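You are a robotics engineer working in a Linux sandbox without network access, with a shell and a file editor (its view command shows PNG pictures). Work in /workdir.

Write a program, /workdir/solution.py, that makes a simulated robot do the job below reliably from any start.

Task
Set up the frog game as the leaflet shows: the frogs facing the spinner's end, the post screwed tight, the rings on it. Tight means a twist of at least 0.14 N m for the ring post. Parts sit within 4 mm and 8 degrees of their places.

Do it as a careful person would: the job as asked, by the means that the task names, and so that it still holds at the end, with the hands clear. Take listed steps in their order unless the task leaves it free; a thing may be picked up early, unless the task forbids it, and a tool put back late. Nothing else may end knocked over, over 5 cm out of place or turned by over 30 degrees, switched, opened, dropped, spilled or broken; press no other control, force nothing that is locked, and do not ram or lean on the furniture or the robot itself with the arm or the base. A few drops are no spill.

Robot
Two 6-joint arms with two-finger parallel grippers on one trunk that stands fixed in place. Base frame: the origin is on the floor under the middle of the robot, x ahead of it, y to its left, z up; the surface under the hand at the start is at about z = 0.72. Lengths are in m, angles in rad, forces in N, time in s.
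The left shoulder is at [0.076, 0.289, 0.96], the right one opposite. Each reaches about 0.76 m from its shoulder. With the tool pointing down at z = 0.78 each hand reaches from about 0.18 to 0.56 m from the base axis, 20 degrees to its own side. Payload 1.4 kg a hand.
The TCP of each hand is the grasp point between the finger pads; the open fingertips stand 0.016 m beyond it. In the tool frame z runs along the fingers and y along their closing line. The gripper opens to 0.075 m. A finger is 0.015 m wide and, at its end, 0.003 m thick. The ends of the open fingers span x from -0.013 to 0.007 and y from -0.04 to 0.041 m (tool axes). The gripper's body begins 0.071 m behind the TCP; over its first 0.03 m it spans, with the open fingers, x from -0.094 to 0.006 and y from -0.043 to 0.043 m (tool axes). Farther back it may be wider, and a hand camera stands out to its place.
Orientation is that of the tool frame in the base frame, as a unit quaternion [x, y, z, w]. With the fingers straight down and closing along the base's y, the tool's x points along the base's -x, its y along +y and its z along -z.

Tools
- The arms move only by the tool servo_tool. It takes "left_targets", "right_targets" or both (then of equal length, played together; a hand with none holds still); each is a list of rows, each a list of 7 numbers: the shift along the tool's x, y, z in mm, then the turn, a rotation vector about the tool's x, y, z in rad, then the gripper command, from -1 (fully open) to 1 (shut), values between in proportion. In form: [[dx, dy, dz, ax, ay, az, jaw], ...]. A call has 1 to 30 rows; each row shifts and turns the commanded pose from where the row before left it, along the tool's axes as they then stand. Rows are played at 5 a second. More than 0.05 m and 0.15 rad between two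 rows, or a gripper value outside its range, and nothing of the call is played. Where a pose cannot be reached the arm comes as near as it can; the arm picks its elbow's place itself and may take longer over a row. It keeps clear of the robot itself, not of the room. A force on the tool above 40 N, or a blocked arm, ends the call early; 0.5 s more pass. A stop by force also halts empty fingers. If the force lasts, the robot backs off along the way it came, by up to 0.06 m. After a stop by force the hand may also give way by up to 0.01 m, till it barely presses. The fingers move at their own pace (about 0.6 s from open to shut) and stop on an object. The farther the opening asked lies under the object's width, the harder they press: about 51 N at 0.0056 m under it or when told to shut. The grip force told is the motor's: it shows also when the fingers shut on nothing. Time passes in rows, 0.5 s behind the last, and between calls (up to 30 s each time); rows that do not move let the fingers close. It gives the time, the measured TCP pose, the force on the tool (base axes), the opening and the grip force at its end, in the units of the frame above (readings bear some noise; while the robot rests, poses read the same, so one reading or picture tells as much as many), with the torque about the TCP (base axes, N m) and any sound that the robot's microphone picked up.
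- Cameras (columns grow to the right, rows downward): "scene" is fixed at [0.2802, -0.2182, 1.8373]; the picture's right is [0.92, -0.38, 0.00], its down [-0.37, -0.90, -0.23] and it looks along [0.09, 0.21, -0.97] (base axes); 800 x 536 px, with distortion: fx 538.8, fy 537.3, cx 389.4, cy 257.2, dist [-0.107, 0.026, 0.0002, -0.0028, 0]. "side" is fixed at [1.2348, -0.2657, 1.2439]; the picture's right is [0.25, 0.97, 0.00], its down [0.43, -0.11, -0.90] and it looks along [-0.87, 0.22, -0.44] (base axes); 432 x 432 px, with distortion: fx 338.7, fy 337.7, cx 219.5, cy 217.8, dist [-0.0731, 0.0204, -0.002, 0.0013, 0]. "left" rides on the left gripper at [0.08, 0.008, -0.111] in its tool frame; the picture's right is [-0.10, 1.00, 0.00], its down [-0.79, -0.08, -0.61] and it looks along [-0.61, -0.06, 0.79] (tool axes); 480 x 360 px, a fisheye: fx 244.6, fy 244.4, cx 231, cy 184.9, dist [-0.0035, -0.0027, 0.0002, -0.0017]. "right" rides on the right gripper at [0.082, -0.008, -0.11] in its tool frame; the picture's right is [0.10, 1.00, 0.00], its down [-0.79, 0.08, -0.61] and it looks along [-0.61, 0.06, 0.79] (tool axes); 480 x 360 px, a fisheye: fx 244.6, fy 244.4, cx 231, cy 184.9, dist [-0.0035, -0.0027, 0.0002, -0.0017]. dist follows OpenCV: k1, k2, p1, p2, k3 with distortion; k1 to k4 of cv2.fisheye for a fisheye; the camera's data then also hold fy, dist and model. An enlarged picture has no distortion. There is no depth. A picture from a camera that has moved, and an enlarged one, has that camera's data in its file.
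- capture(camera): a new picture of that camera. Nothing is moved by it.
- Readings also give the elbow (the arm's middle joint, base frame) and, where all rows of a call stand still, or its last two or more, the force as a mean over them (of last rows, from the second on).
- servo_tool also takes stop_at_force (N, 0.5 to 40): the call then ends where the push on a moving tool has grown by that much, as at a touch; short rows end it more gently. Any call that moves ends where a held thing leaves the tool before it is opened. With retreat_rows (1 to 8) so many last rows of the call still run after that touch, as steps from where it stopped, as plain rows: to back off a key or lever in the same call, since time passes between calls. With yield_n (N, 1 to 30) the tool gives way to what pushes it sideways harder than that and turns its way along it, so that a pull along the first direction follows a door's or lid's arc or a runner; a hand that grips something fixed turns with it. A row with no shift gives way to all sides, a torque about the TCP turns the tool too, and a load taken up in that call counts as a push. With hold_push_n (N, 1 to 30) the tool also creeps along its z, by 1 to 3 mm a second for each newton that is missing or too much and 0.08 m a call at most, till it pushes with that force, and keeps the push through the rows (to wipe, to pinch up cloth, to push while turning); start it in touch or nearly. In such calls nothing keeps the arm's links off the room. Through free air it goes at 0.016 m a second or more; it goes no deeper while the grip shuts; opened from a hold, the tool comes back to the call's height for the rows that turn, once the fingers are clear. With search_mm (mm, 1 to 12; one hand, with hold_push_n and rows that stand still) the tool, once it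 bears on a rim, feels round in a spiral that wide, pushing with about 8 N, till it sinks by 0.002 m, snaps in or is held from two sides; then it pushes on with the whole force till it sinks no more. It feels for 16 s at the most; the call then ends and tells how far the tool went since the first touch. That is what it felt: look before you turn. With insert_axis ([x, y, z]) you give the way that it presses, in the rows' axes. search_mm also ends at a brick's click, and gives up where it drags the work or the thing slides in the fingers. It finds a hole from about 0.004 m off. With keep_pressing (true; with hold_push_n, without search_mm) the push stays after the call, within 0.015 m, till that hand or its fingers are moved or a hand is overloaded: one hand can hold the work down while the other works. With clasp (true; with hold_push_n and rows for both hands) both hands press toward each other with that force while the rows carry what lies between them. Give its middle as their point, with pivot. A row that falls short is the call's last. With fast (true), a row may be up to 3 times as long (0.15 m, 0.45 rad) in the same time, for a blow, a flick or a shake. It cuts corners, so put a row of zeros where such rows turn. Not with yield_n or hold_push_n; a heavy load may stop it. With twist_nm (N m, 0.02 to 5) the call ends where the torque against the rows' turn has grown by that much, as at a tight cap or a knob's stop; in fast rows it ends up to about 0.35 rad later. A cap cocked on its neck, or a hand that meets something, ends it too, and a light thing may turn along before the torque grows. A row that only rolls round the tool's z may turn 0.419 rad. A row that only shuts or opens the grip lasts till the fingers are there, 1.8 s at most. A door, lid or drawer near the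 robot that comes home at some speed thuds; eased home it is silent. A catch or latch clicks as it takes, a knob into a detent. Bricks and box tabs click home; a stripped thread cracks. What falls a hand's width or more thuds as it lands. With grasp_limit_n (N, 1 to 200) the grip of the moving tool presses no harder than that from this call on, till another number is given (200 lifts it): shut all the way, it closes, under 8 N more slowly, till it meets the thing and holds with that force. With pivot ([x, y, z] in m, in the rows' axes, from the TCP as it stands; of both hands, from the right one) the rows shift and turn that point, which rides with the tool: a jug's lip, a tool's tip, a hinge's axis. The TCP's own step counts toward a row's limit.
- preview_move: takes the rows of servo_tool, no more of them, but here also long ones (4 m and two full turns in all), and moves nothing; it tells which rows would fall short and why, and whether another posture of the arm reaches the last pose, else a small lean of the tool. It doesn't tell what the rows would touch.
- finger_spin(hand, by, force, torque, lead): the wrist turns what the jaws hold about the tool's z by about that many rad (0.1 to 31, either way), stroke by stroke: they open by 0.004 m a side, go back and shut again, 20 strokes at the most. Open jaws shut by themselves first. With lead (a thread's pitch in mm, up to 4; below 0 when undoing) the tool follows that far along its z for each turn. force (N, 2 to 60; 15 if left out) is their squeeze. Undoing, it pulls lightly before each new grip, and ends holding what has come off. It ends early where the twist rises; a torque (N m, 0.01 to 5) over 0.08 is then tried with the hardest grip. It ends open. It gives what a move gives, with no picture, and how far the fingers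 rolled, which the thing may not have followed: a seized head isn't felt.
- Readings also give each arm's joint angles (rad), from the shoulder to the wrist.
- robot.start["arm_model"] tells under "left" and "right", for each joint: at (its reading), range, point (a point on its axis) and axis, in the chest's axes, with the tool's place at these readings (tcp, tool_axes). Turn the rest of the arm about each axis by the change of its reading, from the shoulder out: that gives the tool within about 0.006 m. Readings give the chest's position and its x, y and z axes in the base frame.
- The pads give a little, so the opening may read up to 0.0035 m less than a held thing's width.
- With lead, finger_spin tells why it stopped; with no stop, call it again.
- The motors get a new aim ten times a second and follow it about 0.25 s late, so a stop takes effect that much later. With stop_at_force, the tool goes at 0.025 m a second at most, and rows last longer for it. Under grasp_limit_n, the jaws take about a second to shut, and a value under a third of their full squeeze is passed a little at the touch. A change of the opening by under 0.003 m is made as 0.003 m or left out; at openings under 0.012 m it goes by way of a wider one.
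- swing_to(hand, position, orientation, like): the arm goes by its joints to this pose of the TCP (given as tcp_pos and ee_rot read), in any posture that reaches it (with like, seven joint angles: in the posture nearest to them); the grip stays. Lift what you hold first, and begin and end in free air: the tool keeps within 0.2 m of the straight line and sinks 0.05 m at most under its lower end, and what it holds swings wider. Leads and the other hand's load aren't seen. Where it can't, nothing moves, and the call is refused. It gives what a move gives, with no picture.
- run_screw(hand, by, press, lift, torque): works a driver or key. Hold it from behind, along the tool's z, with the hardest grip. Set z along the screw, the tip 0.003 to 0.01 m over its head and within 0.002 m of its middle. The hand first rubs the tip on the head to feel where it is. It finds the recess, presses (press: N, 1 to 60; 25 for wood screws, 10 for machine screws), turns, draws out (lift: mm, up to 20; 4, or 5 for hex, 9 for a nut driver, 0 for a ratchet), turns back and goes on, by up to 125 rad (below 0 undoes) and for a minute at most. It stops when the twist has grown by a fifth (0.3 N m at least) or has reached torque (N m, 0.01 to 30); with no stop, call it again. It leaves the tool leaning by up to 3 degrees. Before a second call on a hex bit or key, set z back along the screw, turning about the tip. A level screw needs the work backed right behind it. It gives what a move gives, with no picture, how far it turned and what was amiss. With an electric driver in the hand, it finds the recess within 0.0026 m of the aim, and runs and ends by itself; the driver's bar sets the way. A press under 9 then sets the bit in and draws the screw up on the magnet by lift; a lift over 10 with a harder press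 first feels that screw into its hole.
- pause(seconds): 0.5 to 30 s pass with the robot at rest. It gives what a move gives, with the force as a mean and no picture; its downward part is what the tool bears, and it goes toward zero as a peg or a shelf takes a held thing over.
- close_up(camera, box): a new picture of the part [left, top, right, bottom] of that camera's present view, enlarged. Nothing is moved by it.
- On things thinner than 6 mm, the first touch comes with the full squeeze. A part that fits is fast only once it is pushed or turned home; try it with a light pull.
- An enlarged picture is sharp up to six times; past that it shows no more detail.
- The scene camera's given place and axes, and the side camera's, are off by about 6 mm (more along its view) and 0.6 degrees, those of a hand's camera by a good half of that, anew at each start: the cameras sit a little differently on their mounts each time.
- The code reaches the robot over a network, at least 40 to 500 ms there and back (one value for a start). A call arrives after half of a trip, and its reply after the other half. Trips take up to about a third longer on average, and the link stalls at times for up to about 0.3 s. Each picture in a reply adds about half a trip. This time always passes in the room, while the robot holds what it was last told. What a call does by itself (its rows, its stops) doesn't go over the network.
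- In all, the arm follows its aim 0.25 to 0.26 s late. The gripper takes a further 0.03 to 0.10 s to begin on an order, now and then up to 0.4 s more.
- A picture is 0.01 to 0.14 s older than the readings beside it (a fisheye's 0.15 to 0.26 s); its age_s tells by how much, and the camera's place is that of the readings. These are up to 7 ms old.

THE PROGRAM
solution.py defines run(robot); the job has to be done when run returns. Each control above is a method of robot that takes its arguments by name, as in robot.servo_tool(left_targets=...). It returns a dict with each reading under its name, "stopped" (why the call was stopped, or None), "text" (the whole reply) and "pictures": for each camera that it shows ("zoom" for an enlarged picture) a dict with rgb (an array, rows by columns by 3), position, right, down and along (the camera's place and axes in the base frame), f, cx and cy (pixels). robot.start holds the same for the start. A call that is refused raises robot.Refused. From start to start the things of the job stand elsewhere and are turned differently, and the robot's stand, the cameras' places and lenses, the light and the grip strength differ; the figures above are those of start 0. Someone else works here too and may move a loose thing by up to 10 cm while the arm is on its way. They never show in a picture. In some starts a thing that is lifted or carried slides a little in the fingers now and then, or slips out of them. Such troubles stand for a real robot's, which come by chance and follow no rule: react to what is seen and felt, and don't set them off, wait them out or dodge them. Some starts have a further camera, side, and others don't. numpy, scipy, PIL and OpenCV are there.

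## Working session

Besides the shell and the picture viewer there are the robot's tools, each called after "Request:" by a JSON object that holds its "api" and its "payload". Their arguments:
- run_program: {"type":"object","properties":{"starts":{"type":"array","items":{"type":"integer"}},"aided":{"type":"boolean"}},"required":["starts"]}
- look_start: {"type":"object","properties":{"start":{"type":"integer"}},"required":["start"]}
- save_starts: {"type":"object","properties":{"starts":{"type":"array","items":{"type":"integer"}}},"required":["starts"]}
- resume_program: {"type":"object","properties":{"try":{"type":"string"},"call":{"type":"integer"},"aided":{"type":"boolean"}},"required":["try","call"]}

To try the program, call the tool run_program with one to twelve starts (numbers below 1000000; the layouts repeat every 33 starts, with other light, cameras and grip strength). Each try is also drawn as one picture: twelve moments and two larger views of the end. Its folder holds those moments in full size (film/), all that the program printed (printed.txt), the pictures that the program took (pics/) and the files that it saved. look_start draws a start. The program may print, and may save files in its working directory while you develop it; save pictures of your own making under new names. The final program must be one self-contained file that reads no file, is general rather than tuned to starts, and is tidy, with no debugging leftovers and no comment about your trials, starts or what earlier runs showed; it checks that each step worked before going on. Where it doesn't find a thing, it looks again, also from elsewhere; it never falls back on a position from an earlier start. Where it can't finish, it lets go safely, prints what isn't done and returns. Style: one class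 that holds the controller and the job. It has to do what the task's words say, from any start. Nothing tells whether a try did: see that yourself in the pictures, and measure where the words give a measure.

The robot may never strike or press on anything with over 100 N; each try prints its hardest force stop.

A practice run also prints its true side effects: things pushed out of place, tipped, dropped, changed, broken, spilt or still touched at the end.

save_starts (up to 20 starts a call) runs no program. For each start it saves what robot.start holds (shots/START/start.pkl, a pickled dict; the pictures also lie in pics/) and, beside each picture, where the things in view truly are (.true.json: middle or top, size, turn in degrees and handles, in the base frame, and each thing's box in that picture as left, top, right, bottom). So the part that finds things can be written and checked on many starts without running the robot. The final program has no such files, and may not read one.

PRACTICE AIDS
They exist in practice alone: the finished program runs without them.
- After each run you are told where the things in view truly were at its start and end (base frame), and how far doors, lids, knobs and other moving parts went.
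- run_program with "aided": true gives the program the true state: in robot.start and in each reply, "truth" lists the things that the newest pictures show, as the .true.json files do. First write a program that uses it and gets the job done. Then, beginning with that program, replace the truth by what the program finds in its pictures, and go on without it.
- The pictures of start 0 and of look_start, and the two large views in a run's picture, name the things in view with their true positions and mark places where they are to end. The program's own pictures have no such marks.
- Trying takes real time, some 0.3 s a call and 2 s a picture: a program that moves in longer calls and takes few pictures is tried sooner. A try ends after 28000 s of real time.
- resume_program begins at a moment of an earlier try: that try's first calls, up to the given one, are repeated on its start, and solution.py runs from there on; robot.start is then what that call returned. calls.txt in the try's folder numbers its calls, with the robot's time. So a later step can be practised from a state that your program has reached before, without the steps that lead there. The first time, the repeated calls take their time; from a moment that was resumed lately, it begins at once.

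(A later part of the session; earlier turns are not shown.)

```bash
cd /workdir && sed -n 261,490p src/h_handle.py; cat dev/hooks.py dev/p3.py; cat w/tr.sh
```

```text
        self.press(arm, (resting(self.tray.kind, T), np.zeros(6), 4))
        self.let_go(arm, resting(self.tray.kind, self.tool(arm) @ arm.grip))

    # ------------------------------------------------------------ putting parts in

    def aim_at(self, arm, step, over):
        """Looks at the held part and at its place, and brings it to over(place); gives the place as this arm sees it."""
        kind = arm.held.kind
        goal = step.base.T @ step.place
        for _ in range(3):
            held = apply(self.tool(arm) @ arm.grip, kind.model.corners)
            view = self.shoot(arm, np.r_[held, around(apply(goal, kind.model.corners), max(0.03, 0.1 - kind.radius))])
            self.see_held(arm, view)
            seen = self.see_base(arm, view, step.base)
            self.update(step.base, seen, step.place[:3, 3])
            goal = seen @ step.place
            tool = over(goal) @ inverse(arm.grip)
            way = np.linalg.norm((tool - self.tool(arm))[:2, 3])
            self.glide(arm, tool, speed=0.4)
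            if way < 5 * MM:
                break
        self.settle(arm, tool, 1.5 * MM)
        return goal

    def jiggle(self, arm, T, down, stir):
        """Bears lightly on the held part at T and stirs it ever harder, so that it finds its seat."""
        sizes, angles = np.r_[np.linspace(0.3, 1, 26), 0.5, 0], np.arange(28) * np.pi / 4
        self.press(arm, *[(T, wrench(np.r_[size * np.multiply(stir, (np.cos(angle), np.sin(angle))), -down]), 1)
                          for size, angle in zip(sizes, angles)])

    def insert(self, arm, step):
        """Puts the held part into its socket: it lands on one corner, slides till that is caught, and comes upright."""
        kind = arm.held.kind
        depth, half, lean, skew = ENTRIES[kind.name]
        depth, half = depth * MM, np.array(half) * MM

        def entering(place, sides, height, short=0.0, shares=(1, 1, 1)):
            corner, angles = np.r_[sides * half, 0], np.r_[sides * lean, sides.prod() * skew] * shares * DEG
            tilt = spin(Z * angles[2]) @ spin(Y * angles[0]) @ spin(-X * angles[1])
            return place @ pose(corner + np.r_[-short * sides * SHORT, height]) @ tilt @ pose(-corner)

        goal = step.base.T @ step.place
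        ways = np.array(list(itertools.product((1, -1), repeat=2)))
        tools = np.array([entering(goal, sides, depth, 1) @ inverse(arm.grip) for sides in ways])
        costs = self.rate(arm, tools, np.full(4, arm.width), 0.01, self.maps())
        for k, sides in enumerate(ways):
            give = self.give(arm, tools[k], apply(goal, np.r_[sides * half, 0])) @ goal[:3, :2] @ (sides * (1, 0.5))
            costs[k] += 3 * unit(give)[2]
        sides = ways[np.argsort(costs)[(step.tries - 1) % max(1, np.isfinite(costs).sum())]]
        self.travel(arm, entering(goal, sides, depth + 0.012, 1) @ inverse(arm.grip))
        if step.tries > 1 and kind.face.any():
            self.watch(arm, step, self.aim_at(arm, step, lambda place: entering(place, sides, depth + 0.015, 1)))
        goal = self.aim_at(arm, step, lambda place: entering(place, sides, depth + 0.003, 1))
        low, high, edge = np.r_[sides * half, 0], np.r_[sides * half * (-1, 1), 0], np.r_[sides * half * (0, 1), 0]
        along, across, rim = sides[0] * X, sides[1] * Y, depth - 4.5 * MM

        def within(height):
            miss = apply(inverse(goal) @ self.tool(arm) @ arm.grip, [low, high]) - [low, high]
            return miss[:, 2].max() < height and np.abs(miss[:, 1]).max() < 5 * MM

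        def tell(tag):
            T = inverse(goal) @ self.tool(arm) @ arm.grip
            self.note(f'{tag:8}', low=(apply(T, low) - low) / MM * np.r_[sides, 1], high=(apply(T, high) - high) / MM * np.r_[sides, 1],
                      rot=turn_of(T) / DEG, sides=sides)
        tell('over')
        self.press(arm, (entering(goal, sides, rim, 1), np.zeros(6), 4))
        tell('landed')
        self.press(arm, (entering(goal, sides, rim, -0.3), wrench(0.8 * along + 0.4 * across - 1.6 * Z, low), 4),
                   (entering(goal, sides, rim, -0.5), wrench(3 * along + 0.8 * across - 1.8 * Z, low), 4))
        tell('corner')
        self.press(arm, (entering(goal, sides, rim, -0.5, (0, 1, 1)), wrench(2.5 * along + 0.6 * across, low) + wrench(-2.8 * Z, edge), 5))
        tell('level')
        self.press(arm, (entering(goal, sides, rim, 0, (0, 1, 0)), wrench(0.5 * along + 2 * across - 2.5 * Z, edge), 5))
        tell('edge')
        self.press(arm, (entering(goal, sides, rim, 0, 0), wrench(0.3 * along + across - 2.5 * Z, edge), 6))
        tell('upright')
        if within(depth - 3.5 * MM):
            self.press(arm, (goal, wrench(-2.5 * Z), int(depth / 0.006) + 1))
            tell('home')
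            if not within(min(0.4 * depth, 4 * MM)):
                self.jiggle(arm, goal, 2.5, (1.3, 1.3))
                tell('jiggled')
            if within(min(0.4 * depth, 6 * MM)):
                return True
        self.relax(arm)
        self.glide(arm, shift(z=depth + 0.01) @ goal @ inverse(arm.grip), speed=0.3)
        return False

    def lower(self, arm, step):
        """Lowers the held part straight onto its pegs, stud or forks, and stirs it till it sinks."""
        kind = arm.held.kind
        mouth, force, stir = LOWERINGS[kind.name]
        mouth, stir = mouth * MM, np.array(stir) * min(0.85 + 0.15 * step.tries, 1.6)
        goal = step.base.T @ step.place
        self.travel(arm, shift(z=mouth + 0.012) @ goal @ inverse(arm.grip))
        goal = self.aim_at(arm, step, lambda place: shift(z=mouth + 0.004) @ place)

        def height():
            return apply(inverse(goal) @ self.tool(arm) @ arm.grip, kind.middle)[2] - kind.middle[2]

        def tell(tag):
            self.note(f'{tag:8}', off=gap(goal, self.tool(arm) @ arm.grip) / ([MM] * 3 + [DEG] * 3))
        tell('over')
        self.press(arm, (goal @ shift(z=mouth - 0.005), np.zeros(6), 4), (goal @ shift(z=mouth / 3), wrench(-force / 2 * Z), 3))
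        tell('landed')
        if height() > 0.55 * mouth:
            self.jiggle(arm, goal @ shift(z=0.7 * mouth), force, stir)
            tell('jiggled')
        self.press(arm, (goal, wrench(-1.5 * force * Z), 3))
        tell('home')
        home = height() < 0.5 * mouth
        if not home:
            self.relax(arm)
            self.glide(arm, shift(z=mouth + 0.01) @ goal @ inverse(arm.grip), speed=0.3)
        return home

    # ------------------------------------------------------------ screwing

    def run_down(self, arm, twists):
        """Turns the held post clockwise by its shaft till it sits and the fingers slip; notes each stroke's twist."""
        seat = upright(self.tool(arm) @ arm.grip)
        angles, opening, rest = np.arange(-22, 23) * 0.1, arm.held_width + LET_GO, np.zeros(6)
        tools = np.array([seat @ spin(-Z * angle) @ inverse(arm.grip) for angle in angles])
        costs = self.rate(arm, tools, np.full(len(tools), opening), 0.005, self.maps())
        stops = np.r_[angles[0], angles[(costs > max(2, costs[22] + 1)) | np.isinf(costs)], angles[-1]]
        last = max(stops[stops > 0].min() - 0.1, 0.5)
        first = max(stops[stops < 0].max() + 0.1, last - 2.4)
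        angle, total, slips, least = 0.0, 0.0, 0, 0 if twists else 15
        while True:
            self.press(arm, (seat @ spin(-Z * angle), wrench(-2 * Z), 2),
                       (seat @ spin(-Z * last), rest, int((last - angle) / 0.14) + 1))
            twists.append(arm.twist)
            total, angle = total + last - angle, first
            slips += total > least and arm.twist > np.median(twists[:8]) + SNUG
            self.note('stroke', total=total, M=arm.twist, first=first, last=last)
            if slips > 1 or total > least + 9:
                return
            self.jaws(arm, opening)
            self.press(arm, *[(seat @ spin(-Z * first), rest, rows) for rows in (int((last - first) / 0.14) + 1, 1)])
            self.learn(arm)
            self.jaws(arm, 0.0)

    def grasp_post(self, post, grips, sweep):
        """Takes the post on its stud by one of these grips, with room to turn by sweep; gives the arm."""
        for _ in range(4):
            places, maps = [post.T @ spin(-Z * angle) for angle in np.linspace(0, sweep, 3)], self.maps([post])
            costs = np.array([self.rate_places(arm, post.kind, places, HOVER, maps, grips).max(0) + arm.parked
                              + post.wear[arm.hand][grips] for arm in self.arms])
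            side, index = np.unravel_index(np.argmin(costs), costs.shape)
            if np.isfinite(costs.min()) and self.grasp(self.arms[side], post, grips[index]):
                return self.arms[side]
        raise RuntimeError('the post could not be taken on its stud')

    def find_turn(self, arm, post):
        """Sees how the foot of the post is turned."""
        view = self.shoot(arm, around(apply(post.T, post.kind.model.corners), 0.01))
        fit = hunt(view, post.kind.model, turned(post.T, range(0, 60, 10)), 0.008, spread(2, (0.5, 0.5, 10)),
                   self.screens(arm, [post]), 10)
        self.note('turn', view, post.kind.model, fit, yaw=np.degrees(heading(fit.T)) % 60)
        post.T = pose(post.T[:3, 3], upright(fit.T)[:3, :3])

    def tighten(self, arm, twist):
        """Turns the post, held by its foot, in small steps till this twist is felt; gives whether it was."""
        seat = self.tool(arm) @ arm.grip
        for angle in np.arange(1, 21) * 0.02:
            self.press(arm, (seat @ spin(-Z * angle), np.zeros(6), 1))
            self.note('tighten', angle=angle, M=arm.twist, w=arm.width / MM)
            if arm.twist > twist:
                return True
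        return False

    def screw_on(self, step):
        """Screws the post, which stands on its stud, down and then tight; gives whether it got tight."""
        post = step.part
        arm = self.holder() or self.grasp_post(post, step.grips, STROKE)
        post.placed = True
        self.run_down(arm, step.twists)
        self.let_go(arm, step.base.T @ step.place)
        self.find_turn(arm, post)
        arm = self.grasp_post(post, np.flatnonzero(post.kind.widths == 24 * MM), 0.4)
        tight = self.tighten(arm, np.median(step.twists[:8]) + TIGHT)
        self.let_go(arm, post.T)
        return tight

    def lower_ring(self, arm, step):
        """Takes the held ring, which is on the post, as far down as there is room for the hand."""
        goal = step.base.T @ step.place
        heights = np.arange(0, (step.seat - step.place)[2, 3], -2 * MM)
        tools = np.array([shift(z=z) @ goal @ inverse(arm.grip) for z in heights])
        costs = self.rate(arm, tools, np.full(len(tools), arm.held_width + LET_GO), 0.0, self.maps())
        lowest = max(np.argmax(np.r_[costs, np.inf] > costs[0] + 1.5) - 1, 0)
        self.note('ring', down=heights[lowest] / MM, left=(heights[lowest] - heights[-1]) / MM)
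        self.press(arm, (shift(z=heights[lowest]) @ goal, np.zeros(6), 2 + lowest // 3))

    def inspect(self, arm, thing, step):
        """Looks whether a part that was let go sits at its place; else notes where it is, or that it is lost."""
        kind, eyes = thing.kind, []
        corners, skin = apply(thing.T, kind.model.corners), apply(thing.T, kind.skin)
        for again in range(3):
            if again or kind.face.any():
                self.go_and_see(skin, 0.21, [arm], [thing], eyes, thing.T[:3, :3] @ kind.face)
            view = self.shoot(arm, np.r_[corners, around(thing.T[:3, 3], 0.06)])
            eyes.append(view.camera[:3, 3])
            seat, screens = self.see_base(arm, view, step.base, sure=False) @ step.seat, self.screens(arm, [thing])
            seats = [seat @ S for S in turns(X, 24)[:6 if kind.name == 'spinner' else 1]]
            home = max((refine(view, kind.model, T, T, in_frame(spread((1.5, 1.5, 0.8), (0.5, 0.5, 1)), T), screens,
                               (6, 4, 2.5, 1.4, 0.8)) for T in seats), key=lambda fit: fit.support)
            guesses = [shift(z=share * step.depth) @ home.T for share in (0.5, 1, -1)[:3 if kind.name == 'ring' else 2]]
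            other = max((hunt(view, kind.model, [T], 0.01, spread(3, 4), screens, level=False) for T in guesses),
                        key=lambda fit: fit.support)
            fit = other if other.support > home.support + 0.04 else home
            off = np.abs(apply(fit.T, kind.feet) - apply(seat, kind.feet)).max(0)
            astray = off[2] > 0.55 * step.depth or off[:2].max() > 6 * MM
            self.note('inspect', view, kind.model, home, screens, off=gap(seat, home.T) / ([MM] * 3 + [DEG] * 3))
            self.note('  other', view, kind.model, other, screens, off=gap(seat, other.T) / ([MM] * 3 + [DEG] * 3), z=off / MM, astray=astray)
            if fit.support > kind.known and not astray:
                return True
            if fit.support > kind.known and again and not self.overlaps(kind, fit.T, [thing]):
                thing.T = fit.T
                return False
        thing.lost = True
        return False
import pickle as _pickle, time as _time
np.set_printoptions(precision=2,suppress=True,linewidth=170)
LOG=[]
class Spy:
    def __init__(s,robot): s.r=robot; s.start=robot.start; s.Refused=robot.Refused; s.n=0; s.game=None; s.clock=robot.start.get('clock',0)
    def __getattr__(s,name):
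        f=getattr(s.r,name)
        def g(**kw):
            r=f(**kw); s.n+=1;
            if r.get('stopped') or 'ound' in r.get('text',''):trace(f'[{s.n}] REPLY',r.get('stopped'),[l for l in r['text'].split(chr(10)) if 'ound' in l][:2])
            s.clock=r.get('clock',s.clock)
            LOG.append(dict(n=s.n,call=name,kw=kw,reply={k:v for k,v in r.items() if k!='pictures'},
                 arms={a.hand:{k:getattr(a,k,None) for k in('aim','bias','slack','command','offsets','base','mount')} for a in s.game.arms} if s.game else None))
            return r
        return g
def _draw(view,model,T,screens=(),s=1.5,img=None,col=None):
    im=cv2.resize(view.rgb[...,::-1],None,fx=s,fy=s,interpolation=cv2.INTER_CUBIC) if img is None else img
    e=seen_edges(view,model,T,screens)
    for uv,n,k in zip(e.uv,e.normal,e.kind):
        q=(uv+0.5)*s-0.5;t=n[::-1]*[1,-1]*0.8
        cv2.line(im,tuple(np.round((q-t)*16).astype(int)),tuple(np.round((q+t)*16).astype(int)),col or ((255,0,255) if k else (255,255,0)),1,cv2.LINE_AA,4)
    return im
_trace=open('trace.txt','w')
def trace(*a):
    print(*a,file=_trace,flush=True)
def _note(self,tag,view=None,model=None,fit=None,screens=(),**more):
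    n=self.robot.n
    text=' '.join(f'{k}={np.round(v,2) if isinstance(v,(float,np.ndarray)) else v}' for k,v in more.items())
    if fit is not None:text=f'sup={fit.support:.2f} n={fit.count} sh={fit.share:.2f} '+text
    trace(f"[{n} {self.reply['clock']:.0f}s] {tag} {text}")
    if view is not None and fit is None:
        cv2.imwrite(f'v{n:04d}.jpg',view.rgb[...,::-1])
        _pickle.dump(dict(rgb=view.rgb,f=view.f,centre=view.centre,camera=view.camera,T=None,things=[(t.kind.name,t.T) for t in self.things if not t.lost],
            arms={a.hand:(self.tool(a),a.width) for a in self.arms}),open(f'v{n:04d}.pkl','wb'))
    elif view is not None:
        view.drawn=_draw(view,model,fit.T,screens,img=getattr(view,'drawn',None))
        cv2.imwrite(f'v{n:04d}.jpg',view.drawn)
        _pickle.dump(dict(rgb=view.rgb,f=view.f,centre=view.centre,camera=view.camera,T=fit.T,things=[(t.kind.name,t.T) for t in self.things if not t.lost],
            arms={a.hand:(self.tool(a),a.width) for a in self.arms}),open(f'v{n:04d}.pkl','wb'))
FrogGame.note=_note
import glob as _glob, io as _io, os as _os, traceback as _tb
class _P(_pickle.Pickler):
    def persistent_id(s,o):
        return s.ids.get(id(o))
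class _U(_pickle.Unpickler):
    def persistent_load(s,k): return s.kinds[k]
def checkpoint(g,tag):
    st={k:v for k,v in vars(g).items() if k not in('robot','kinds')};st['reply']={k:v for k,v in g.reply.items() if k!='pictures'}
    with open(f"ck_{g.robot.n:04d}_{tag}_{g.robot.clock:.2f}.pkl",'wb') as f:
        p=_P(f);p.ids={id(k):n for n,k in g.kinds.items()};p.dump((g.robot.n,tag,st))
    _pickle.dump(LOG,open('log.pkl','wb'));trace(f'== checkpoint {tag} call {g.robot.n} cpu {_time.process_time():.0f}')
def begin(robot):
    spy=Spy(robot);clock=robot.start.get('clock',0)
    if clock>0:
        s=_os.getcwd().split('_start')[-1].split('_')[0]
        f=min(sorted(_glob.glob(f'/workdir/runs/*_start{s}/ck_*.pkl'))[::-1],key=lambda f:abs(float(f[:-4].split('_')[-1])-clock))
        assert abs(float(f[:-4].split('_')[-1])-clock)<4.0,(f,clock)
        g=FrogGame.__new__(FrogGame);g.robot=spy;g.kinds=make_kinds()
        u=_U(open(f,'rb'));u.kinds=g.kinds;spy.n,tag,st=u.load();vars(g).update(st);spy.game=g;trace('resumed',f);g.plate=relief(trunk_shape(),np.eye(4))
        for a in g.arms:a.push=getattr(a,'push',np.zeros(6))
        for t in g.things:t.relief=None;t.lost=getattr(t,'lost',False);t.wear={h:np.zeros(len(t.kind.grips)) for h in HANDS}
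        if abs(g.tray.T[2,3]-TABLE)<0.001:
            for t in g.things:
                if t.placed:t.T=shift(z=0.002)@t.T
            for a in g.arms:a.base=shift(z=0.002)@a.base
        return g,tag
    g=FrogGame(spy);spy.game=g
    return g,None
STOP=19
def run(robot):
    g,tag=begin(robot)
    try:
        if tag is None:g.prepare();tag=-1;checkpoint(g,-1)
        if tag==-1:g.persist(g.place_tray);tag=0;checkpoint(g,0)
        for k in range(tag,STOP):
            g.complete(STEPS[k]);checkpoint(g,k+1)
        print('DONE')
    except Exception as e:
        print('FAILED',e);trace(_tb.format_exc())
    finally:_pickle.dump(LOG,open('log.pkl','wb'))
    g.note('end',g.overview())
#!/bin/bash
# short trace
grep -v -E "\] (over|landed|corner|level|edge|at grip|cal |mount|search|stroke)" runs/$1*/trace.txt | cut -c1-${2:-150}
```

```bash
cd /workdir && cat src/c_vision.py; cat w/full.py; cat w/dbg.py w/dbg2.py; cat w/ed.py build.py
```

```text
# ---------------------------------------------------------------- pictures

def camera_told(picture):
    axes = Rotation.from_matrix(np.array([picture['right'], picture['down'], picture['along']]).T).as_matrix()
    return pose(picture['position'], axes)


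def make_view(picture, camera=None):
    """A pinhole picture with its camera's pose and a colour space in which edges are looked for."""
    rgb = np.ascontiguousarray(picture['rgb'], np.uint8)
    lab = cv2.cvtColor(cv2.GaussianBlur(rgb.astype(np.float32) / 255, (0, 0), 0.7), cv2.COLOR_RGB2LAB)
    return Record(rgb=rgb, lab=lab, f=float(picture['f']), centre=np.array([picture['cx'], picture['cy']], float),
                  camera=camera_told(picture) if camera is None else camera, size=np.array(rgb.shape[1::-1]), cache={})


def zoom_box(lens, points):
    """The box to enlarge so that it takes in these points, which are given in the frame of the lens's camera."""
    size = np.array(lens['rgb'].shape[1::-1], float)
    off = np.linalg.norm(points[:, :2], axis=1, keepdims=True) + 1e-9
    if lens.get('model') == 'fisheye':
        radius, form = np.arctan2(off, points[:, 2:]), np.ones(2)
    else:
        radius, form = np.minimum(off / np.maximum(points[:, 2:], 0.05), 1.3), size / size[1]
    radius = radius * (1 + lens['dist'][0] * radius ** 2 + lens['dist'][1] * radius ** 4)
    uv = np.clip(lens['f'] * radius * points[:, :2] / off + [lens['cx'], lens['cy']], 0, size)
    half = np.clip(np.max(np.ptp(uv, axis=0) / form), size[0] / form[0] / 6, size[1] - 2) * form / 2
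    middle = np.clip((uv.min(0) + uv.max(0)) / 2, half + 0.5, size - half - 0.5)
    return [float(v) for v in np.r_[middle - half, middle + half]]


def project(view, points):
    return view.f * points[..., :2] / np.maximum(points[..., 2:], 1e-3) + view.centre


def ramp(value, zero, one):
    return np.clip((value - zero) / (one - zero), 0, 1)


def likeness(lab, stuff):
    """How well colours suit a material, from 0 to 1."""
    light, chroma = lab[..., 0], np.hypot(lab[..., 1], lab[..., 2])
    strength = chroma / (light + 12)
    if stuff == 'black':
        return np.maximum(ramp(light, 48, 34), ramp(chroma, 24, 14))
    if stuff == 'mouth':
        return ramp(light, 48, 34) * ramp(lab[..., 1] - 0.7 * lab[..., 2], -1, 3)
    if stuff == 'paper':
        return ramp(light, 30, 50) * ramp(strength, 0.3, 0.2)
    if stuff == 'steel':
        return 0.5 + 0.5 * ramp(strength, 0.4, 0.2)
    hue, width = HUES[stuff]
    off = np.abs(wrap(np.degrees(np.arctan2(lab[..., 2], lab[..., 1])) - hue, 360))
    return ramp(off, width + 10, width) * ramp(strength, 0.14, 0.30)


HUES = {'wood': (64, 16), 'green': (145, 26), 'blue': (284, 22), 'red': (32, 16), 'yellow': (88, 16),
        'brass': (88, 20), 'pale': (82, 22)}


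def seen_edges(view, model, T, screens=()):
    """The edges of the model at T as they would lie in the picture; screens are models, with poses, in the way.

    Samples weigh the more, the fewer others run the same way.
    """
    eye, world = view.camera[:3, 3], T
    T = inverse(view.camera) @ T
    edges = outline(model, inverse(T)[:3, 3])
    points = apply(T, edges.points)
    uv = project(view, points)
    keep = (points[:, 2] > 0.02) & np.all((uv > 4) & (uv < view.size - 5), axis=1)
    ahead = apply(world, edges.points)
    ahead += 3 * MM * unit(eye - ahead)
    for other, U in screens:
        back = inverse(U)
        keep[keep] = ~hidden(other, apply(back, ahead[keep]), apply(back, eye), 0.7 * MM)
    points, uv = points[keep], uv[keep]
    along = unit(project(view, points + 1e-4 * edges.along[keep] @ T[:3, :3].T) - uv)
    normal = along[:, ::-1] * [1, -1]
    out = project(view, points + 1e-4 * edges.out[keep] @ T[:3, :3].T) - uv
    normal *= np.where(np.sum(normal * out, 1) < 0, -1, 1)[:, None]
    ways = ((normal @ [1, 1j]) ** 2)[:, None] ** np.arange(4)
    weight = np.maximum((ways @ (ways.conj().sum(0) * (1, 1.5, 1, 0.5))).real / 4 + 6, 6) ** -0.7
    return Record(points=edges.points[keep], uv=uv, normal=normal, kind=edges.kind[keep], stuff=edges.stuff[keep],
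                  weight=weight / max(weight.sum(), 1e-9), share=len(uv) / max(len(keep), 1))


def edge_candidates(view, edges, reach):
    """Up to four colour steps across each edge sample: their offsets in pixels and how likely each is."""
    steps = np.arange(-reach - 4, reach + 5, dtype=np.float32)
    profile = 0
    for side in (-2, -1, 0, 1, 2):
        at = (edges.uv + side * edges.normal[:, ::-1] * [1, -1])[:, None] + steps[:, None] * edges.normal[:, None]
        profile = profile + cv2.remap(view.lab, at.astype(np.float32), None, cv2.INTER_LINEAR,
                                      borderMode=cv2.BORDER_REPLICATE) / 5
    slope = (profile[:, 2:] - profile[:, :-2]) / 2
    size = np.linalg.norm(slope, axis=2)
    before, here, after = size[:, 2:-4], size[:, 3:-3], size[:, 4:-2]
    like = np.zeros(profile.shape[:2], np.float32)
    for index in np.unique(edges.stuff):
        like[edges.stuff == index] = likeness(profile[edges.stuff == index], STUFFS[index])
    inside = np.maximum(like[:, :-8], like[:, 2:-6])
    outside = np.minimum(like[:, 8:], like[:, 6:-2])
    shiny = edges.stuff[:, None] == STUFFS.index('steel')
    crease = (np.where(shiny | (slope[:, 3:-3, 0] < 0), 1.0, 0.6) * (0.04 + 0.96 * np.maximum(inside, outside))
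              * (0.45 + 0.55 * np.minimum(inside, outside)))
    suits = np.where(edges.kind[:, None], (0.04 + 0.96 * inside) * (1 - 0.35 * outside), crease)
    worth = np.where((here > before) & (here >= after), suits * ramp(here, 0.5, 1.2) * here / (here + 2.0), 0)
    offset = steps[4:-4] + 0.5 * (before - after) / np.minimum(before - 2 * here + after, -1e-6)
    best = np.argsort(-worth, axis=1)[:, :4]
    worth = np.take_along_axis(worth, best, 1)
    return np.where(worth > 0, np.take_along_axis(offset, best, 1), 0), worth


def edge_slopes(view, T, points, normal):
    """How far edge points move across their edges, in pixels, for a nudge of the model."""
    q = apply(T, points)
    across = np.c_[normal, -np.sum(normal * q[:, :2], 1) / q[:, 2]] * (view.f / q[:, 2:]) @ T[:3, :3]
    return np.c_[across, np.cross(points, across)]


def spread(shifts, turns):
    """Information matrix for the given uncertainties in mm and degrees."""
    return np.diag(1 / np.r_[np.broadcast_to(shifts, 3) * MM, np.broadcast_to(turns, 3) * DEG] ** 2)


NO_FIT = Record(T=None, support=0.0, count=0, share=0.0)


def refine(view, model, T, prior, trust, screens=(), blurs=(4.0, 2.0, 1.0, 0.7)):
    """Pulls the model at T onto the picture's edges, held to the pose prior by the information trust.

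    All outlines may seem to swell or shrink a little, so that a thing's apparent width says little of its distance.
    """
    result = Record(**{**vars(NO_FIT), 'T': T})
    back = inverse(view.camera)
    pixel = pixel_size(view, apply(T, (model.low + model.high) / 2))
    held, swell = np.diag(np.full(7, (pixel / (0.25 * MM)) ** 2)), 0.0
    held[:6, :6] = trust
    for blur in np.unique(np.maximum(blurs, min(0.4 * MM / pixel, 2.0)))[::-1]:
        edges = seen_edges(view, model, T, screens)
        if len(edges.uv) < 8:
            return result
        offset, worth = edge_candidates(view, edges, int(2.5 * blur + 2))
        scale = 1 / (0.35 * (1 + len(edges.uv) / 20) ** 0.5 * max(1.0, blur)) ** 2
        for _ in range(4):
            moved = np.sum((project(view, apply(back @ T, edges.points)) - edges.uv) * edges.normal, 1)
            miss = offset - (moved + swell * edges.kind)[:, None]
            pull = worth * np.exp(-0.5 * (miss / blur) ** 2)
            weight = pull.sum(1) / (pull.sum(1) + 0.15)
            miss = np.sum(pull * miss, 1) / (pull.sum(1) + 1e-9)
            J = np.c_[edge_slopes(view, back @ T, edges.points, edges.normal), edges.kind]
            step = np.linalg.solve(scale * (J.T * weight) @ J + held,
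                                   scale * J.T @ (weight * miss) + held @ np.r_[gap(T, prior), -swell])
            T, swell = nudge(T, step[:6]), swell + step[6]
        result = Record(T=T, support=float(edges.weight @ np.minimum(pull.max(1) / 0.45, 1)), count=len(miss),
                        share=edges.share)
    return result


def edge_map(view, scale, stuff, sector):
    """Strength of the edges that face one of 16 ways and have the material behind them, in a shrunk picture."""
    if (scale, stuff, sector) in view.cache:
        return view.cache[scale, stuff, sector]
    if scale not in view.cache:
        lab = cv2.resize(view.lab, None, fx=1 / scale, fy=1 / scale, interpolation=cv2.INTER_AREA)
        gx, gy = cv2.Sobel(lab, cv2.CV_32F, 1, 0) / 8, cv2.Sobel(lab, cv2.CV_32F, 0, 1) / 8
        view.cache[scale] = lab, np.sum(gx * gx, 2), np.sum(gx * gy, 2), np.sum(gy * gy, 2)
    lab, xx, xy, yy = view.cache[scale]
    if (scale, stuff) not in view.cache:
        view.cache[scale, stuff] = likeness(lab, STUFFS[stuff]).astype(np.float32)
    c, s = float(np.cos(sector * np.pi / 8)), float(np.sin(sector * np.pi / 8))
    square = np.maximum(c * c * xx + 2 * c * s * xy + s * s * yy, 0)
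    size = np.sqrt(square)
    inside, outside = [cv2.warpAffine(view.cache[scale, stuff], np.float32([[1, 0, d * c], [0, 1, d * s]]),
                                      lab.shape[1::-1]) for d in (1.5, -1.5)]
    worth = size / (size + 3) * (square / (xx + yy + 0.3)) ** 3 * (0.05 + 0.95 * inside) * (1 - 0.4 * outside)
    view.cache[scale, stuff, sector] = cv2.GaussianBlur(worth, (0, 0), 0.7)
    return view.cache[scale, stuff, sector]


def slide(view, model, T, reach, scale, screens=(), most=200):
    """Slides the model's edges over the picture by up to reach pixels; gives the best score and that pose."""
    edges = seen_edges(view, model, T, screens)
    if len(edges.uv) < 8:
        return 0.0, T
    r = int(np.ceil(reach / scale))
    votes = np.zeros((2 * r + 1, 2 * r + 1), np.float32)
    chosen = np.unique(np.linspace(0, len(edges.uv) - 1, most).astype(int))
    sectors = np.round(np.arctan2(edges.normal[:, 1], edges.normal[:, 0]) * 8 / np.pi).astype(int) % 16
    cells = np.round((edges.uv + 0.5) / scale - 0.5).astype(int)
    weights = edges.weight[chosen] / edges.weight[chosen].mean()
    for weight, (stuff, sector, u, v) in zip(weights.tolist(), np.c_[edges.stuff, sectors, cells][chosen].tolist()):
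        worth = edge_map(view, scale, stuff, sector)
        part = worth[max(v - r, 0):v + r + 1, max(u - r, 0):u + r + 1]
        top, left = max(r - v, 0), max(r - u, 0)
        votes[top:top + part.shape[0], left:left + part.shape[1]] += weight * part
    v, u = np.unravel_index(np.argmax(votes), votes.shape)
    depth = apply(inverse(view.camera) @ T, edges.points.mean(0))[2]
    return float(votes[v, u]) / (len(chosen) + 15), pose(view.camera[:3, :2] @ [u - r, v - r] * scale * depth / view.f) @ T


def pixel_size(view, point):
    return max(apply(inverse(view.camera), point)[2], 0.05) / view.f


def framed(view, points, margin):
    """Which points lie in the picture, at least margin (m) from its border."""
    points = apply(inverse(view.camera), points)
    uv = project(view, points)
    return np.minimum(uv, view.size - uv).min(-1) * np.maximum(points[..., 2], 0) / view.f > margin


def on_level(view, point, height):
    """Where the camera's ray through a point meets a height."""
    eye = view.camera[:3, 3]
    return eye + (point - eye) * (height - eye[2]) / min(point[2] - eye[2], -1e-3)


def turned(T, angles, about=(0, 0, 0)):
    """T turned by each of the angles (degrees) about the upright through one of its points."""
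    point = apply(T, about)
    return [pose(point) @ spin(Z * angle * DEG) @ pose(-point) @ T for angle in angles]


def in_frame(trust, T):
    """An information matrix in base axes, restated in the axes of T."""
    axes = np.kron(np.eye(2), T[:3, :3])
    return axes.T @ trust @ axes


def hunt(view, model, guesses, reach, trust, screens=(), step=0.0, level=True):
    """The best fit of a model within reach (m) of any of the guesses, which lie step degrees apart.

    With level, the model keeps the height of its guess till the last refinement.
    """
    middle, size = (model.low + model.high) / 2, np.linalg.norm(model.high - model.low)
    places = np.array([apply(guess, middle) for guess in guesses])
    pixel = pixel_size(view, places[0])
    screens = [(other, U) for other, U in screens if passes(
        other, apply(inverse(U), places), apply(inverse(U), view.camera[:3, 3]), reach + size / 2).any()]
    coarse = int(np.clip(round(min(size / pixel, 1.2 * view.size[1]) / 42), 2, 6))
    fine = (coarse + 1) // 2

    def slid(guess, pixels, scale):
        score, T = slide(view, model, guess, pixels, scale, screens)
        at = apply(T, middle)
        return score, pose(on_level(view, at, apply(guess, middle)[2]) - at) @ T if level else T

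    tries = sorted((slid(guess, reach / pixel, coarse) for guess in guesses), key=lambda t: -t[0])
    tries = [max((slid(U, 2 * coarse, fine) for U in turned(T, {-step / 3, 0, step / 3}, middle)), key=lambda t: t[0])
             for score, T in tries[:4] if score >= 0.7 * tries[0][0]]
    fits = [refine(view, model, T, T, in_frame(trust, T), screens, [b for b in (6, 4, 2.5, 1.4) if b <= 2 * fine] + [0.8])
            for score, T in tries if score >= 0.75 * max(t[0] for t in tries)]
    return max(fits, key=lambda fit: fit.support * fit.count / (fit.count + 20))


def seeds(view, stuff, radius, screens):
    """Rays (base axes) to the likeliest spots, outside the screens, for a thing of this material and size."""
    pixel = (view.camera[2, 3] - TABLE) / view.f / max(-view.camera[2, 2], 0.5)
    if stuff == 'steel':
        slopes = [cv2.Sobel(view.lab[..., 0], cv2.CV_32F, k, 1 - k) / 8 for k in (0, 1)]
        grey = cv2.erode(likeness(view.lab, stuff).astype(np.float32) * 2 - 1, np.ones((9, 9), np.uint8))
        worth = grey * ramp(np.hypot(*slopes), 0.8, 2.5) * 2
    else:
        worth = likeness(view.lab, stuff).astype(np.float32) ** 2
    for corners in (apply(inverse(view.camera) @ T, hull) for model, T in screens for hull in model.hulls):
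        if corners[:, 2].min() > 0.02:
            hull = cv2.convexHull(np.clip(project(view, corners), -9e3, 9e3).astype(np.int32))
            cv2.fillConvexPoly(worth, hull, 0)
            cv2.polylines(worth, [hull], True, 0, int(6 * MM / pixel) + 1)
    worth = cv2.resize(worth, None, fx=0.25, fy=0.25, interpolation=cv2.INTER_AREA)
    blob, wide = [cv2.GaussianBlur(worth, (0, 0), radius / pixel / k) for k in (8, 2)]
    worth = blob - wide
    size = int(radius / pixel / 4) * 2 + 1
    v, u = np.nonzero((worth == cv2.dilate(worth, np.ones((size, size), np.uint8))) & (worth > 0.08))
    order = np.argsort(-worth[v, u])
    return np.c_[(np.c_[u, v][order] * 4 + 1.5 - view.centre) / view.f, np.ones(len(u))] @ view.camera[:3, :3].T

from stress import *
def tilt(p):return np.degrees(np.arccos(-(p.thing.T@p.thing.kind.grips[p.grip])[2,2]))
def full(s):
    t0=time.time();g.home=g.tray.T;out=[f'{(g.tray.T[:2,3]*1e3).round()}'];bad=0
    for k in range(4):
        p=g.plan_drag()
        if p is None:break
        g.tray.T=dragged(g.tray.T,p.point,p.way);out.append(f"DRAG{p.arm.hand[0]}{np.linalg.norm(p.way)*1e3:.0f}")
    if k:out.append(f'{((g.tray.T-g.home)[:2,3]*1e3).round()} {np.degrees(gap(g.home,g.tray.T)[5]):.0f}')
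    for i,row in enumerate(STEPS):
        for _ in range(5 if not g.deck.placed else 0):
            p=g.plan_rescue()
            if p is None:break
            out.append(f'RESCUE {p.thing.kind.name}');p.thing.T=p.rest
        step=g.make_step(*row);txt='';loose=g.loose(row[0])
        if not loose:continue
        for k in range(4):
            plan=min((g.plan(t,step) for t in loose),key=lambda p:p.cost)
            if not np.isfinite(plan.cost):
                maps=g.maps([plan.thing]);bad+=1
                txt+='['+''.join(a.hand[0] for a,p in zip(g.arms,g.rate_picks(plan.thing,maps)) if np.isfinite(p).any())+''.join(a.hand[0].upper() for a,p in zip(g.arms,g.rate_step(step,maps)) if np.isfinite(p).any())+f' {(apply(plan.thing.T,step.kind.middle)[:2]*1e3).round()}]';break
            txt+=f"{plan.arm.hand[0]}{plan.cost:.0f}/{tilt(plan):.0f}"+'R'*int(step.kind.costs[plan.grip]>=ROUGH)
            if plan.rest is None:break
            plan.thing.T=plan.rest;txt+='>';loose=[plan.thing]
        if plan.cost>4.5 or 'R' in txt or '-v' in sys.argv:out.append(row[0][:2]+':'+txt)
        plan.thing.T=step.base.T@step.seat;plan.thing.placed=True
    print(s,'BAD' if bad else 'ok',f'{time.time()-t0:.0f}s',' '.join(out),flush=True)
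if __name__=='__main__':
    for s in eval(sys.argv[2]):
        (world if sys.argv[1]=='real' else random_world)(s);full(s)
from stress import *
def why(t):
    k=t.kind;maps=g.maps([t])
    print(k.name,apply(t.T,k.middle)[:2].round(3),'yaw',np.degrees(heading(t.T)).round())
    for a in g.arms:
      tools=t.T@k.grips
      room=np.minimum(g.joints(a,tools)[1],g.joints(a,shift(z=HOVER)@tools)[1])
      cl=g.clearance(a,tools,maps,k.openings)[0];cl0=g.clearance(a,tools,height_maps([]),k.openings)[0]
      for rough in (0,1):
        i=np.flatnonzero(((k.costs>=ROUGH)==rough)&(room>-0.3)&(tools[:,2,2]<-0.1))
        i=i[np.argsort(-np.minimum(room[i]/20,cl[i]))][:5]
        print(' ',a.hand,rough,[f"t{np.degrees(np.arccos(-tools[j,2,2])):.0f} az{np.degrees(np.arctan2(tools[j,1,2],tools[j,0,2])):.0f} w{k.widths[j]*1e3:.0f} room{room[j]:.2f} cl{cl[j]*1e3:.1f}/{cl0[j]*1e3:.1f}" for j in i])
if __name__=='__main__':
    world(5);why([t for t in g.things if t.kind.name=='post'][0])
    world(6);[why(t) for t in g.things if t.kind.name=='small frog' and t.T[0,3]>0.6]
    g.things=[t for t in g.things if t.kind.name!='divider'];[why(t) for t in g.things if t.kind.name=='small frog' and t.T[0,3]>0.6]
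from drag import *
def parts(T,picks):
    o=[]
    for name,base,place in (s for s in STEPS if s[0] in BOARDS):
        kind=g.kinds[name];b=(np.inf,'')
        goals = shift(z=0.025) @ T @ (DECK if base == 'deck' else np.eye(4)) @ place @ kind.symmetry
        for arm,costs in zip(g.arms,picks[name]):
            ok=np.isfinite(costs)
            if not ok.any():continue
            tools=goals[:,None]@kind.grips[ok];room=g.joints(arm,tools)[1]
            c=costs[ok]+2*(1+tools[...,2,2])+0.2/np.maximum(room,0.1)+20*np.maximum(0.1-room,0)
            i=np.unravel_index(np.argmin(c),c.shape)
            if c[i]<b[0]:b=(c[i],f'{arm.hand[0]}{c[i]:.1f}/{np.degrees(np.arccos(-tools[i][2,2])):.0f}/{room[i]:.2f}')
        o.append(b[1])
    return ' '.join(o)
world(int(sys.argv[1]));maps=g.maps([g.tray]);rim=g.tray.kind.model.rows[:,:3]*(1,1,0)
racked=[t for t in g.things if t.kind.name in BOARDS]
picks={t.kind.name:g.rate_picks(t,g.maps(racked)) for t in racked}
print({k:[np.isfinite(c).sum() for c in v] for k,v in picks.items()})
for dx,dy in ((0,0),(-37,0),(-30,-20),(-30,20)):
  for yaw in (5,0,-5,-10,-15):
    T=shift(dx*MM,dy*MM)@g.tray.T@spin(Z*yaw*DEG)
    print(dx,dy,yaw,'free' if headroom(maps,apply(T,rim))[1].min()>-MM else 'HIT ',parts(T,picks))
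def sub(f,a,b,n=1):
    f='/workdir/src/'+f;s=open(f).read();assert s.count(a)>=1,(f,a);assert n==0 or s.count(a)==n,(f,a,s.count(a));open(f,'w').write(s.replace(a,b))
def between(f,a,b,new):
    f='/workdir/src/'+f;s=open(f).read();i=s.index(a);j=s.index(b,i) if b else len(s);open(f,'w').write(s[:i]+new+s[j:])
import sys,glob
src=''.join(open(f).read() for f in sorted(glob.glob('/workdir/src/*.py')))
if len(sys.argv)>1:
    src+='\n\n'+open('/workdir/dev/hooks.py').read()+'\n\n'+open(f'/workdir/dev/{sys.argv[1]}.py').read()
open('/workdir/solution.py','w').write(src)
compile(src,'s','exec');print(src.count('\n'),'lines')
```

View /workdir/start0/pics/000_scene.png

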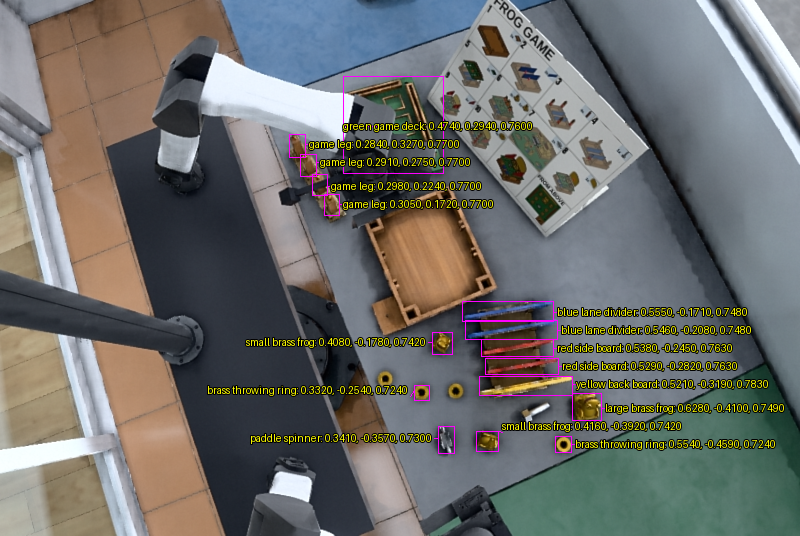

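```bash
cd /workdir && cat w/stress.py | head -70; cd w && OMP_NUM_THREADS=1 python3 dbg.py
```

```text
"""random layouts like the observed ones"""
from plan import *
from scipy.spatial import cKDTree
def dense(t):
    pts=[]
    for h in t.kind.model.hulls:
        c=cv2.convexHull((apply(t.T,h)[:,:2]*1e3).astype(np.float32))[:,0]
        for a,b in zip(c,np.roll(c,1,0)):pts+=list(np.linspace(a,b,int(np.linalg.norm(a-b)/3)+2))
    return np.array(pts)
LOOSE=['large frog','small frog','small frog','post','spinner']+['ring']*4
def random_world(seed):
    rng=np.random.default_rng(seed);s=seed%12
    g.things=[];[g.add(n,T) for n,T in W[s] if n not in LOOSE]
    g.tray=g.things[0];g.deck=g.things[1];g.tray.T=shift(z=0.722-g.tray.T[2,3])@g.tray.T
    c=np.array([rng.uniform(0.41,0.575),rng.uniform(-0.01,0.165)]);d=c-g.tray.T[:2,3]
    for t in g.things:t.T=shift(*d)@t.T
    D=np.concatenate([dense(t) for t in g.things]);maps=g.maps()
    for n in LOOSE:
        k=g.kinds[n]
        while True:
            p=c+[rng.uniform(-0.19,0.2),rng.uniform(-0.48,-0.05)]
            if np.linalg.norm(p-(0.076,-0.289))>0.65 or p[0]<0.22:continue
            T=pose((*p,TABLE))@spin(Z*rng.uniform(0,7))@shift(*-apply(k.rests[0],k.middle)[:2])@k.rests[0]
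            t=Record(kind=k,T=T);e=dense(t)
            if cKDTree(D).query(e)[0].min()>21 and headroom(maps,np.r_[p,TABLE+0.001])[0]>0:break
        g.add(n,T);D=np.r_[D,e]
    g.mark_mat()
if __name__=='__main__':
    for s in eval(sys.argv[1]):
        random_world(s);out=[]
        for t in g.things:
            if t.kind.name in LOOSE:
                maps=g.maps([t])
                c=min((g.rate_places(a,t.kind,[t.T],HOVER,maps)+t.kind.costs).min() for a in g.arms)
                if c>5.5:out.append(f'{t.kind.name} {c:.1f} {(apply(t.T,t.kind.middle)[:2]*1e3).round()}')
        print(s,(g.tray.T[:2,3]*1e3).round(),out,flush=True)Traceback (most recent call last):
  File "/workdir/w/dbg.py", line 1, in <module>
    from stress import *
  File "/workdir/w/stress.py", line 2, in <module>
    from plan import *
  File "/workdir/w/plan.py", line 2, in <module>
    from fit import *
ModuleNotFoundError: No module named 'fit'
```

```bash
cd /workdir && head -30 w/plan.py; OMP_NUM_THREADS=1 python3 w/dbg.py
```

```text
import sys,time;sys.path[:0]=['dev','w']
from fit import *
class R:pass
r=R();r.start=pickle.load(open('shots/0/start.pkl','rb'));g=FrogGame(r)
g.note=lambda *a,**k:None
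W=pickle.load(open('w/worlds.pkl','rb'))
def world(s):
    g.things=[];[g.add(n,T) for n,T in W[s]]
    g.tray=g.things[0];g.deck=g.things[1];g.tray.T=shift(z=0.722-g.tray.T[2,3])@g.tray.T
    g.mark_mat()
def job(s,only=None,first=0):
    out=[];t0=time.time()
    for i,row in enumerate(STEPS):
        step=g.make_step(*row);txt=''
        loose=[t for t in g.things if t.kind is step.kind and not t.placed]
        if not loose:continue
        plan=Record(thing=loose[0])
        if only is None or i in only:
          for k in range(4):
            plan=min((g.plan(t,step) for t in loose),key=lambda p:p.cost)
            if not np.isfinite(plan.cost):
                maps=g.maps([plan.thing])
                txt+='['+''.join(a.hand[0] for a in g.arms if np.isfinite(g.rate_places(a,step.kind,[plan.thing.T],HOVER,maps)).any())+''.join(a.hand[0].upper() for a,p in zip(g.arms,g.rate_step(step,maps)) if np.isfinite(p).any())+']';break
            txt+=f"{plan.arm.hand[0]}{plan.cost:.0f}/{np.degrees(np.arccos(-(plan.thing.T@step.kind.grips[plan.grip])[2,2])):.0f}"
            if plan.rest is None:break
            plan.thing.T=plan.rest;txt+='>'
          out.append(row[0][:2]+':'+txt)
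        plan.thing.T=step.base.T@step.place;plan.thing.placed=True
    print(s,f'{time.time()-t0:.0f}s',' '.join(out),flush=True)
if __name__=='__main__':
post [ 0.623 -0.21 ] yaw -39.0
  left 0 ['t76 az-18 w12 room-0.28 cl-85.5/-42.3', 't69 az-31 w12 room-0.29 cl-92.3/-44.0', 't72 az-24 w12 room-0.14 cl-96.3/-45.5', 't58 az-39 w12 room-0.25 cl-98.9/-17.6', 't69 az-31 w12 room-0.08 cl-99.1/-46.8']
  left 1 []
  right 0 ['t47 az-3 w12 room0.50 cl-2.1/-2.1', 't23 az1 w12 room0.26 cl-2.4/-0.3', 't30 az58 w12 room0.13 cl-2.5/-2.5', 't31 az38 w12 room0.29 cl-3.1/-3.1', 't48 az30 w12 room0.44 cl-3.8/-3.8']
  right 1 ['t18 az-54 w39 room-0.26 cl-13.9/4.2', 't18 az-24 w39 room-0.09 cl-22.5/4.2', 't18 az-39 w24 room-0.17 cl-35.2/4.2', 't18 az6 w61 room-0.08 cl-44.6/4.2', 't26 az-54 w39 room-0.09 cl-48.9/4.2']
small frog [ 0.68  -0.047] yaw -72.0
  left 0 ['t66 az-72 w34 room-0.24 cl-37.4/-37.4', 't74 az-72 w34 room-0.13 cl-59.6/-59.6', 't74 az18 w30 room-0.28 cl-69.9/-59.6']
  left 1 ['t50 az-27 w45 room-0.14 cl-5.7/2.5', 't50 az-42 w44 room-0.18 cl-5.7/2.5', 't50 az-12 w43 room-0.23 cl-5.7/2.5']
  right 0 ['t42 az18 w30 room-0.03 cl-7.7/6.8', 't50 az18 w30 room0.19 cl-29.4/6.8', 't58 az18 w30 room0.28 cl-52.7/-14.4', 't66 az18 w30 room0.34 cl-75.7/-37.4', 't74 az18 w30 room0.37 cl-97.9/-59.6']
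  right 1 ['t42 az3 w38 room-0.08 cl2.5/2.5', 't50 az-12 w43 room-0.01 cl-5.7/2.5', 't50 az3 w38 room0.15 cl-5.7/2.5', 't42 az33 w38 room-0.08 cl-12.0/2.5', 't42 az18 w30 room-0.03 cl-12.0/2.5']
small frog [ 0.68  -0.047] yaw -72.0
  left 0 ['t66 az-72 w34 room-0.24 cl-37.4/-37.4', 't74 az-72 w34 room-0.13 cl-59.6/-59.6', 't74 az18 w30 room-0.28 cl-69.9/-59.6']
  left 1 ['t50 az-27 w45 room-0.14 cl-5.7/2.5', 't50 az-42 w44 room-0.18 cl-5.7/2.5', 't50 az-12 w43 room-0.23 cl-5.7/2.5']
  right 0 ['t42 az18 w30 room-0.03 cl-7.7/6.8', 't50 az18 w30 room0.19 cl-29.4/6.8', 't58 az18 w30 room0.28 cl-52.7/-14.4', 't66 az18 w30 room0.34 cl-75.7/-37.4', 't74 az18 w30 room0.37 cl-97.9/-59.6']
  right 1 ['t42 az3 w38 room-0.08 cl2.5/2.5', 't50 az-12 w43 room-0.01 cl-5.7/2.5', 't50 az3 w38 room0.15 cl-5.7/2.5', 't50 az63 w45 room-0.13 cl-1.7/2.5', 't42 az48 w43 room-0.15 cl-0.5/2.5']
```

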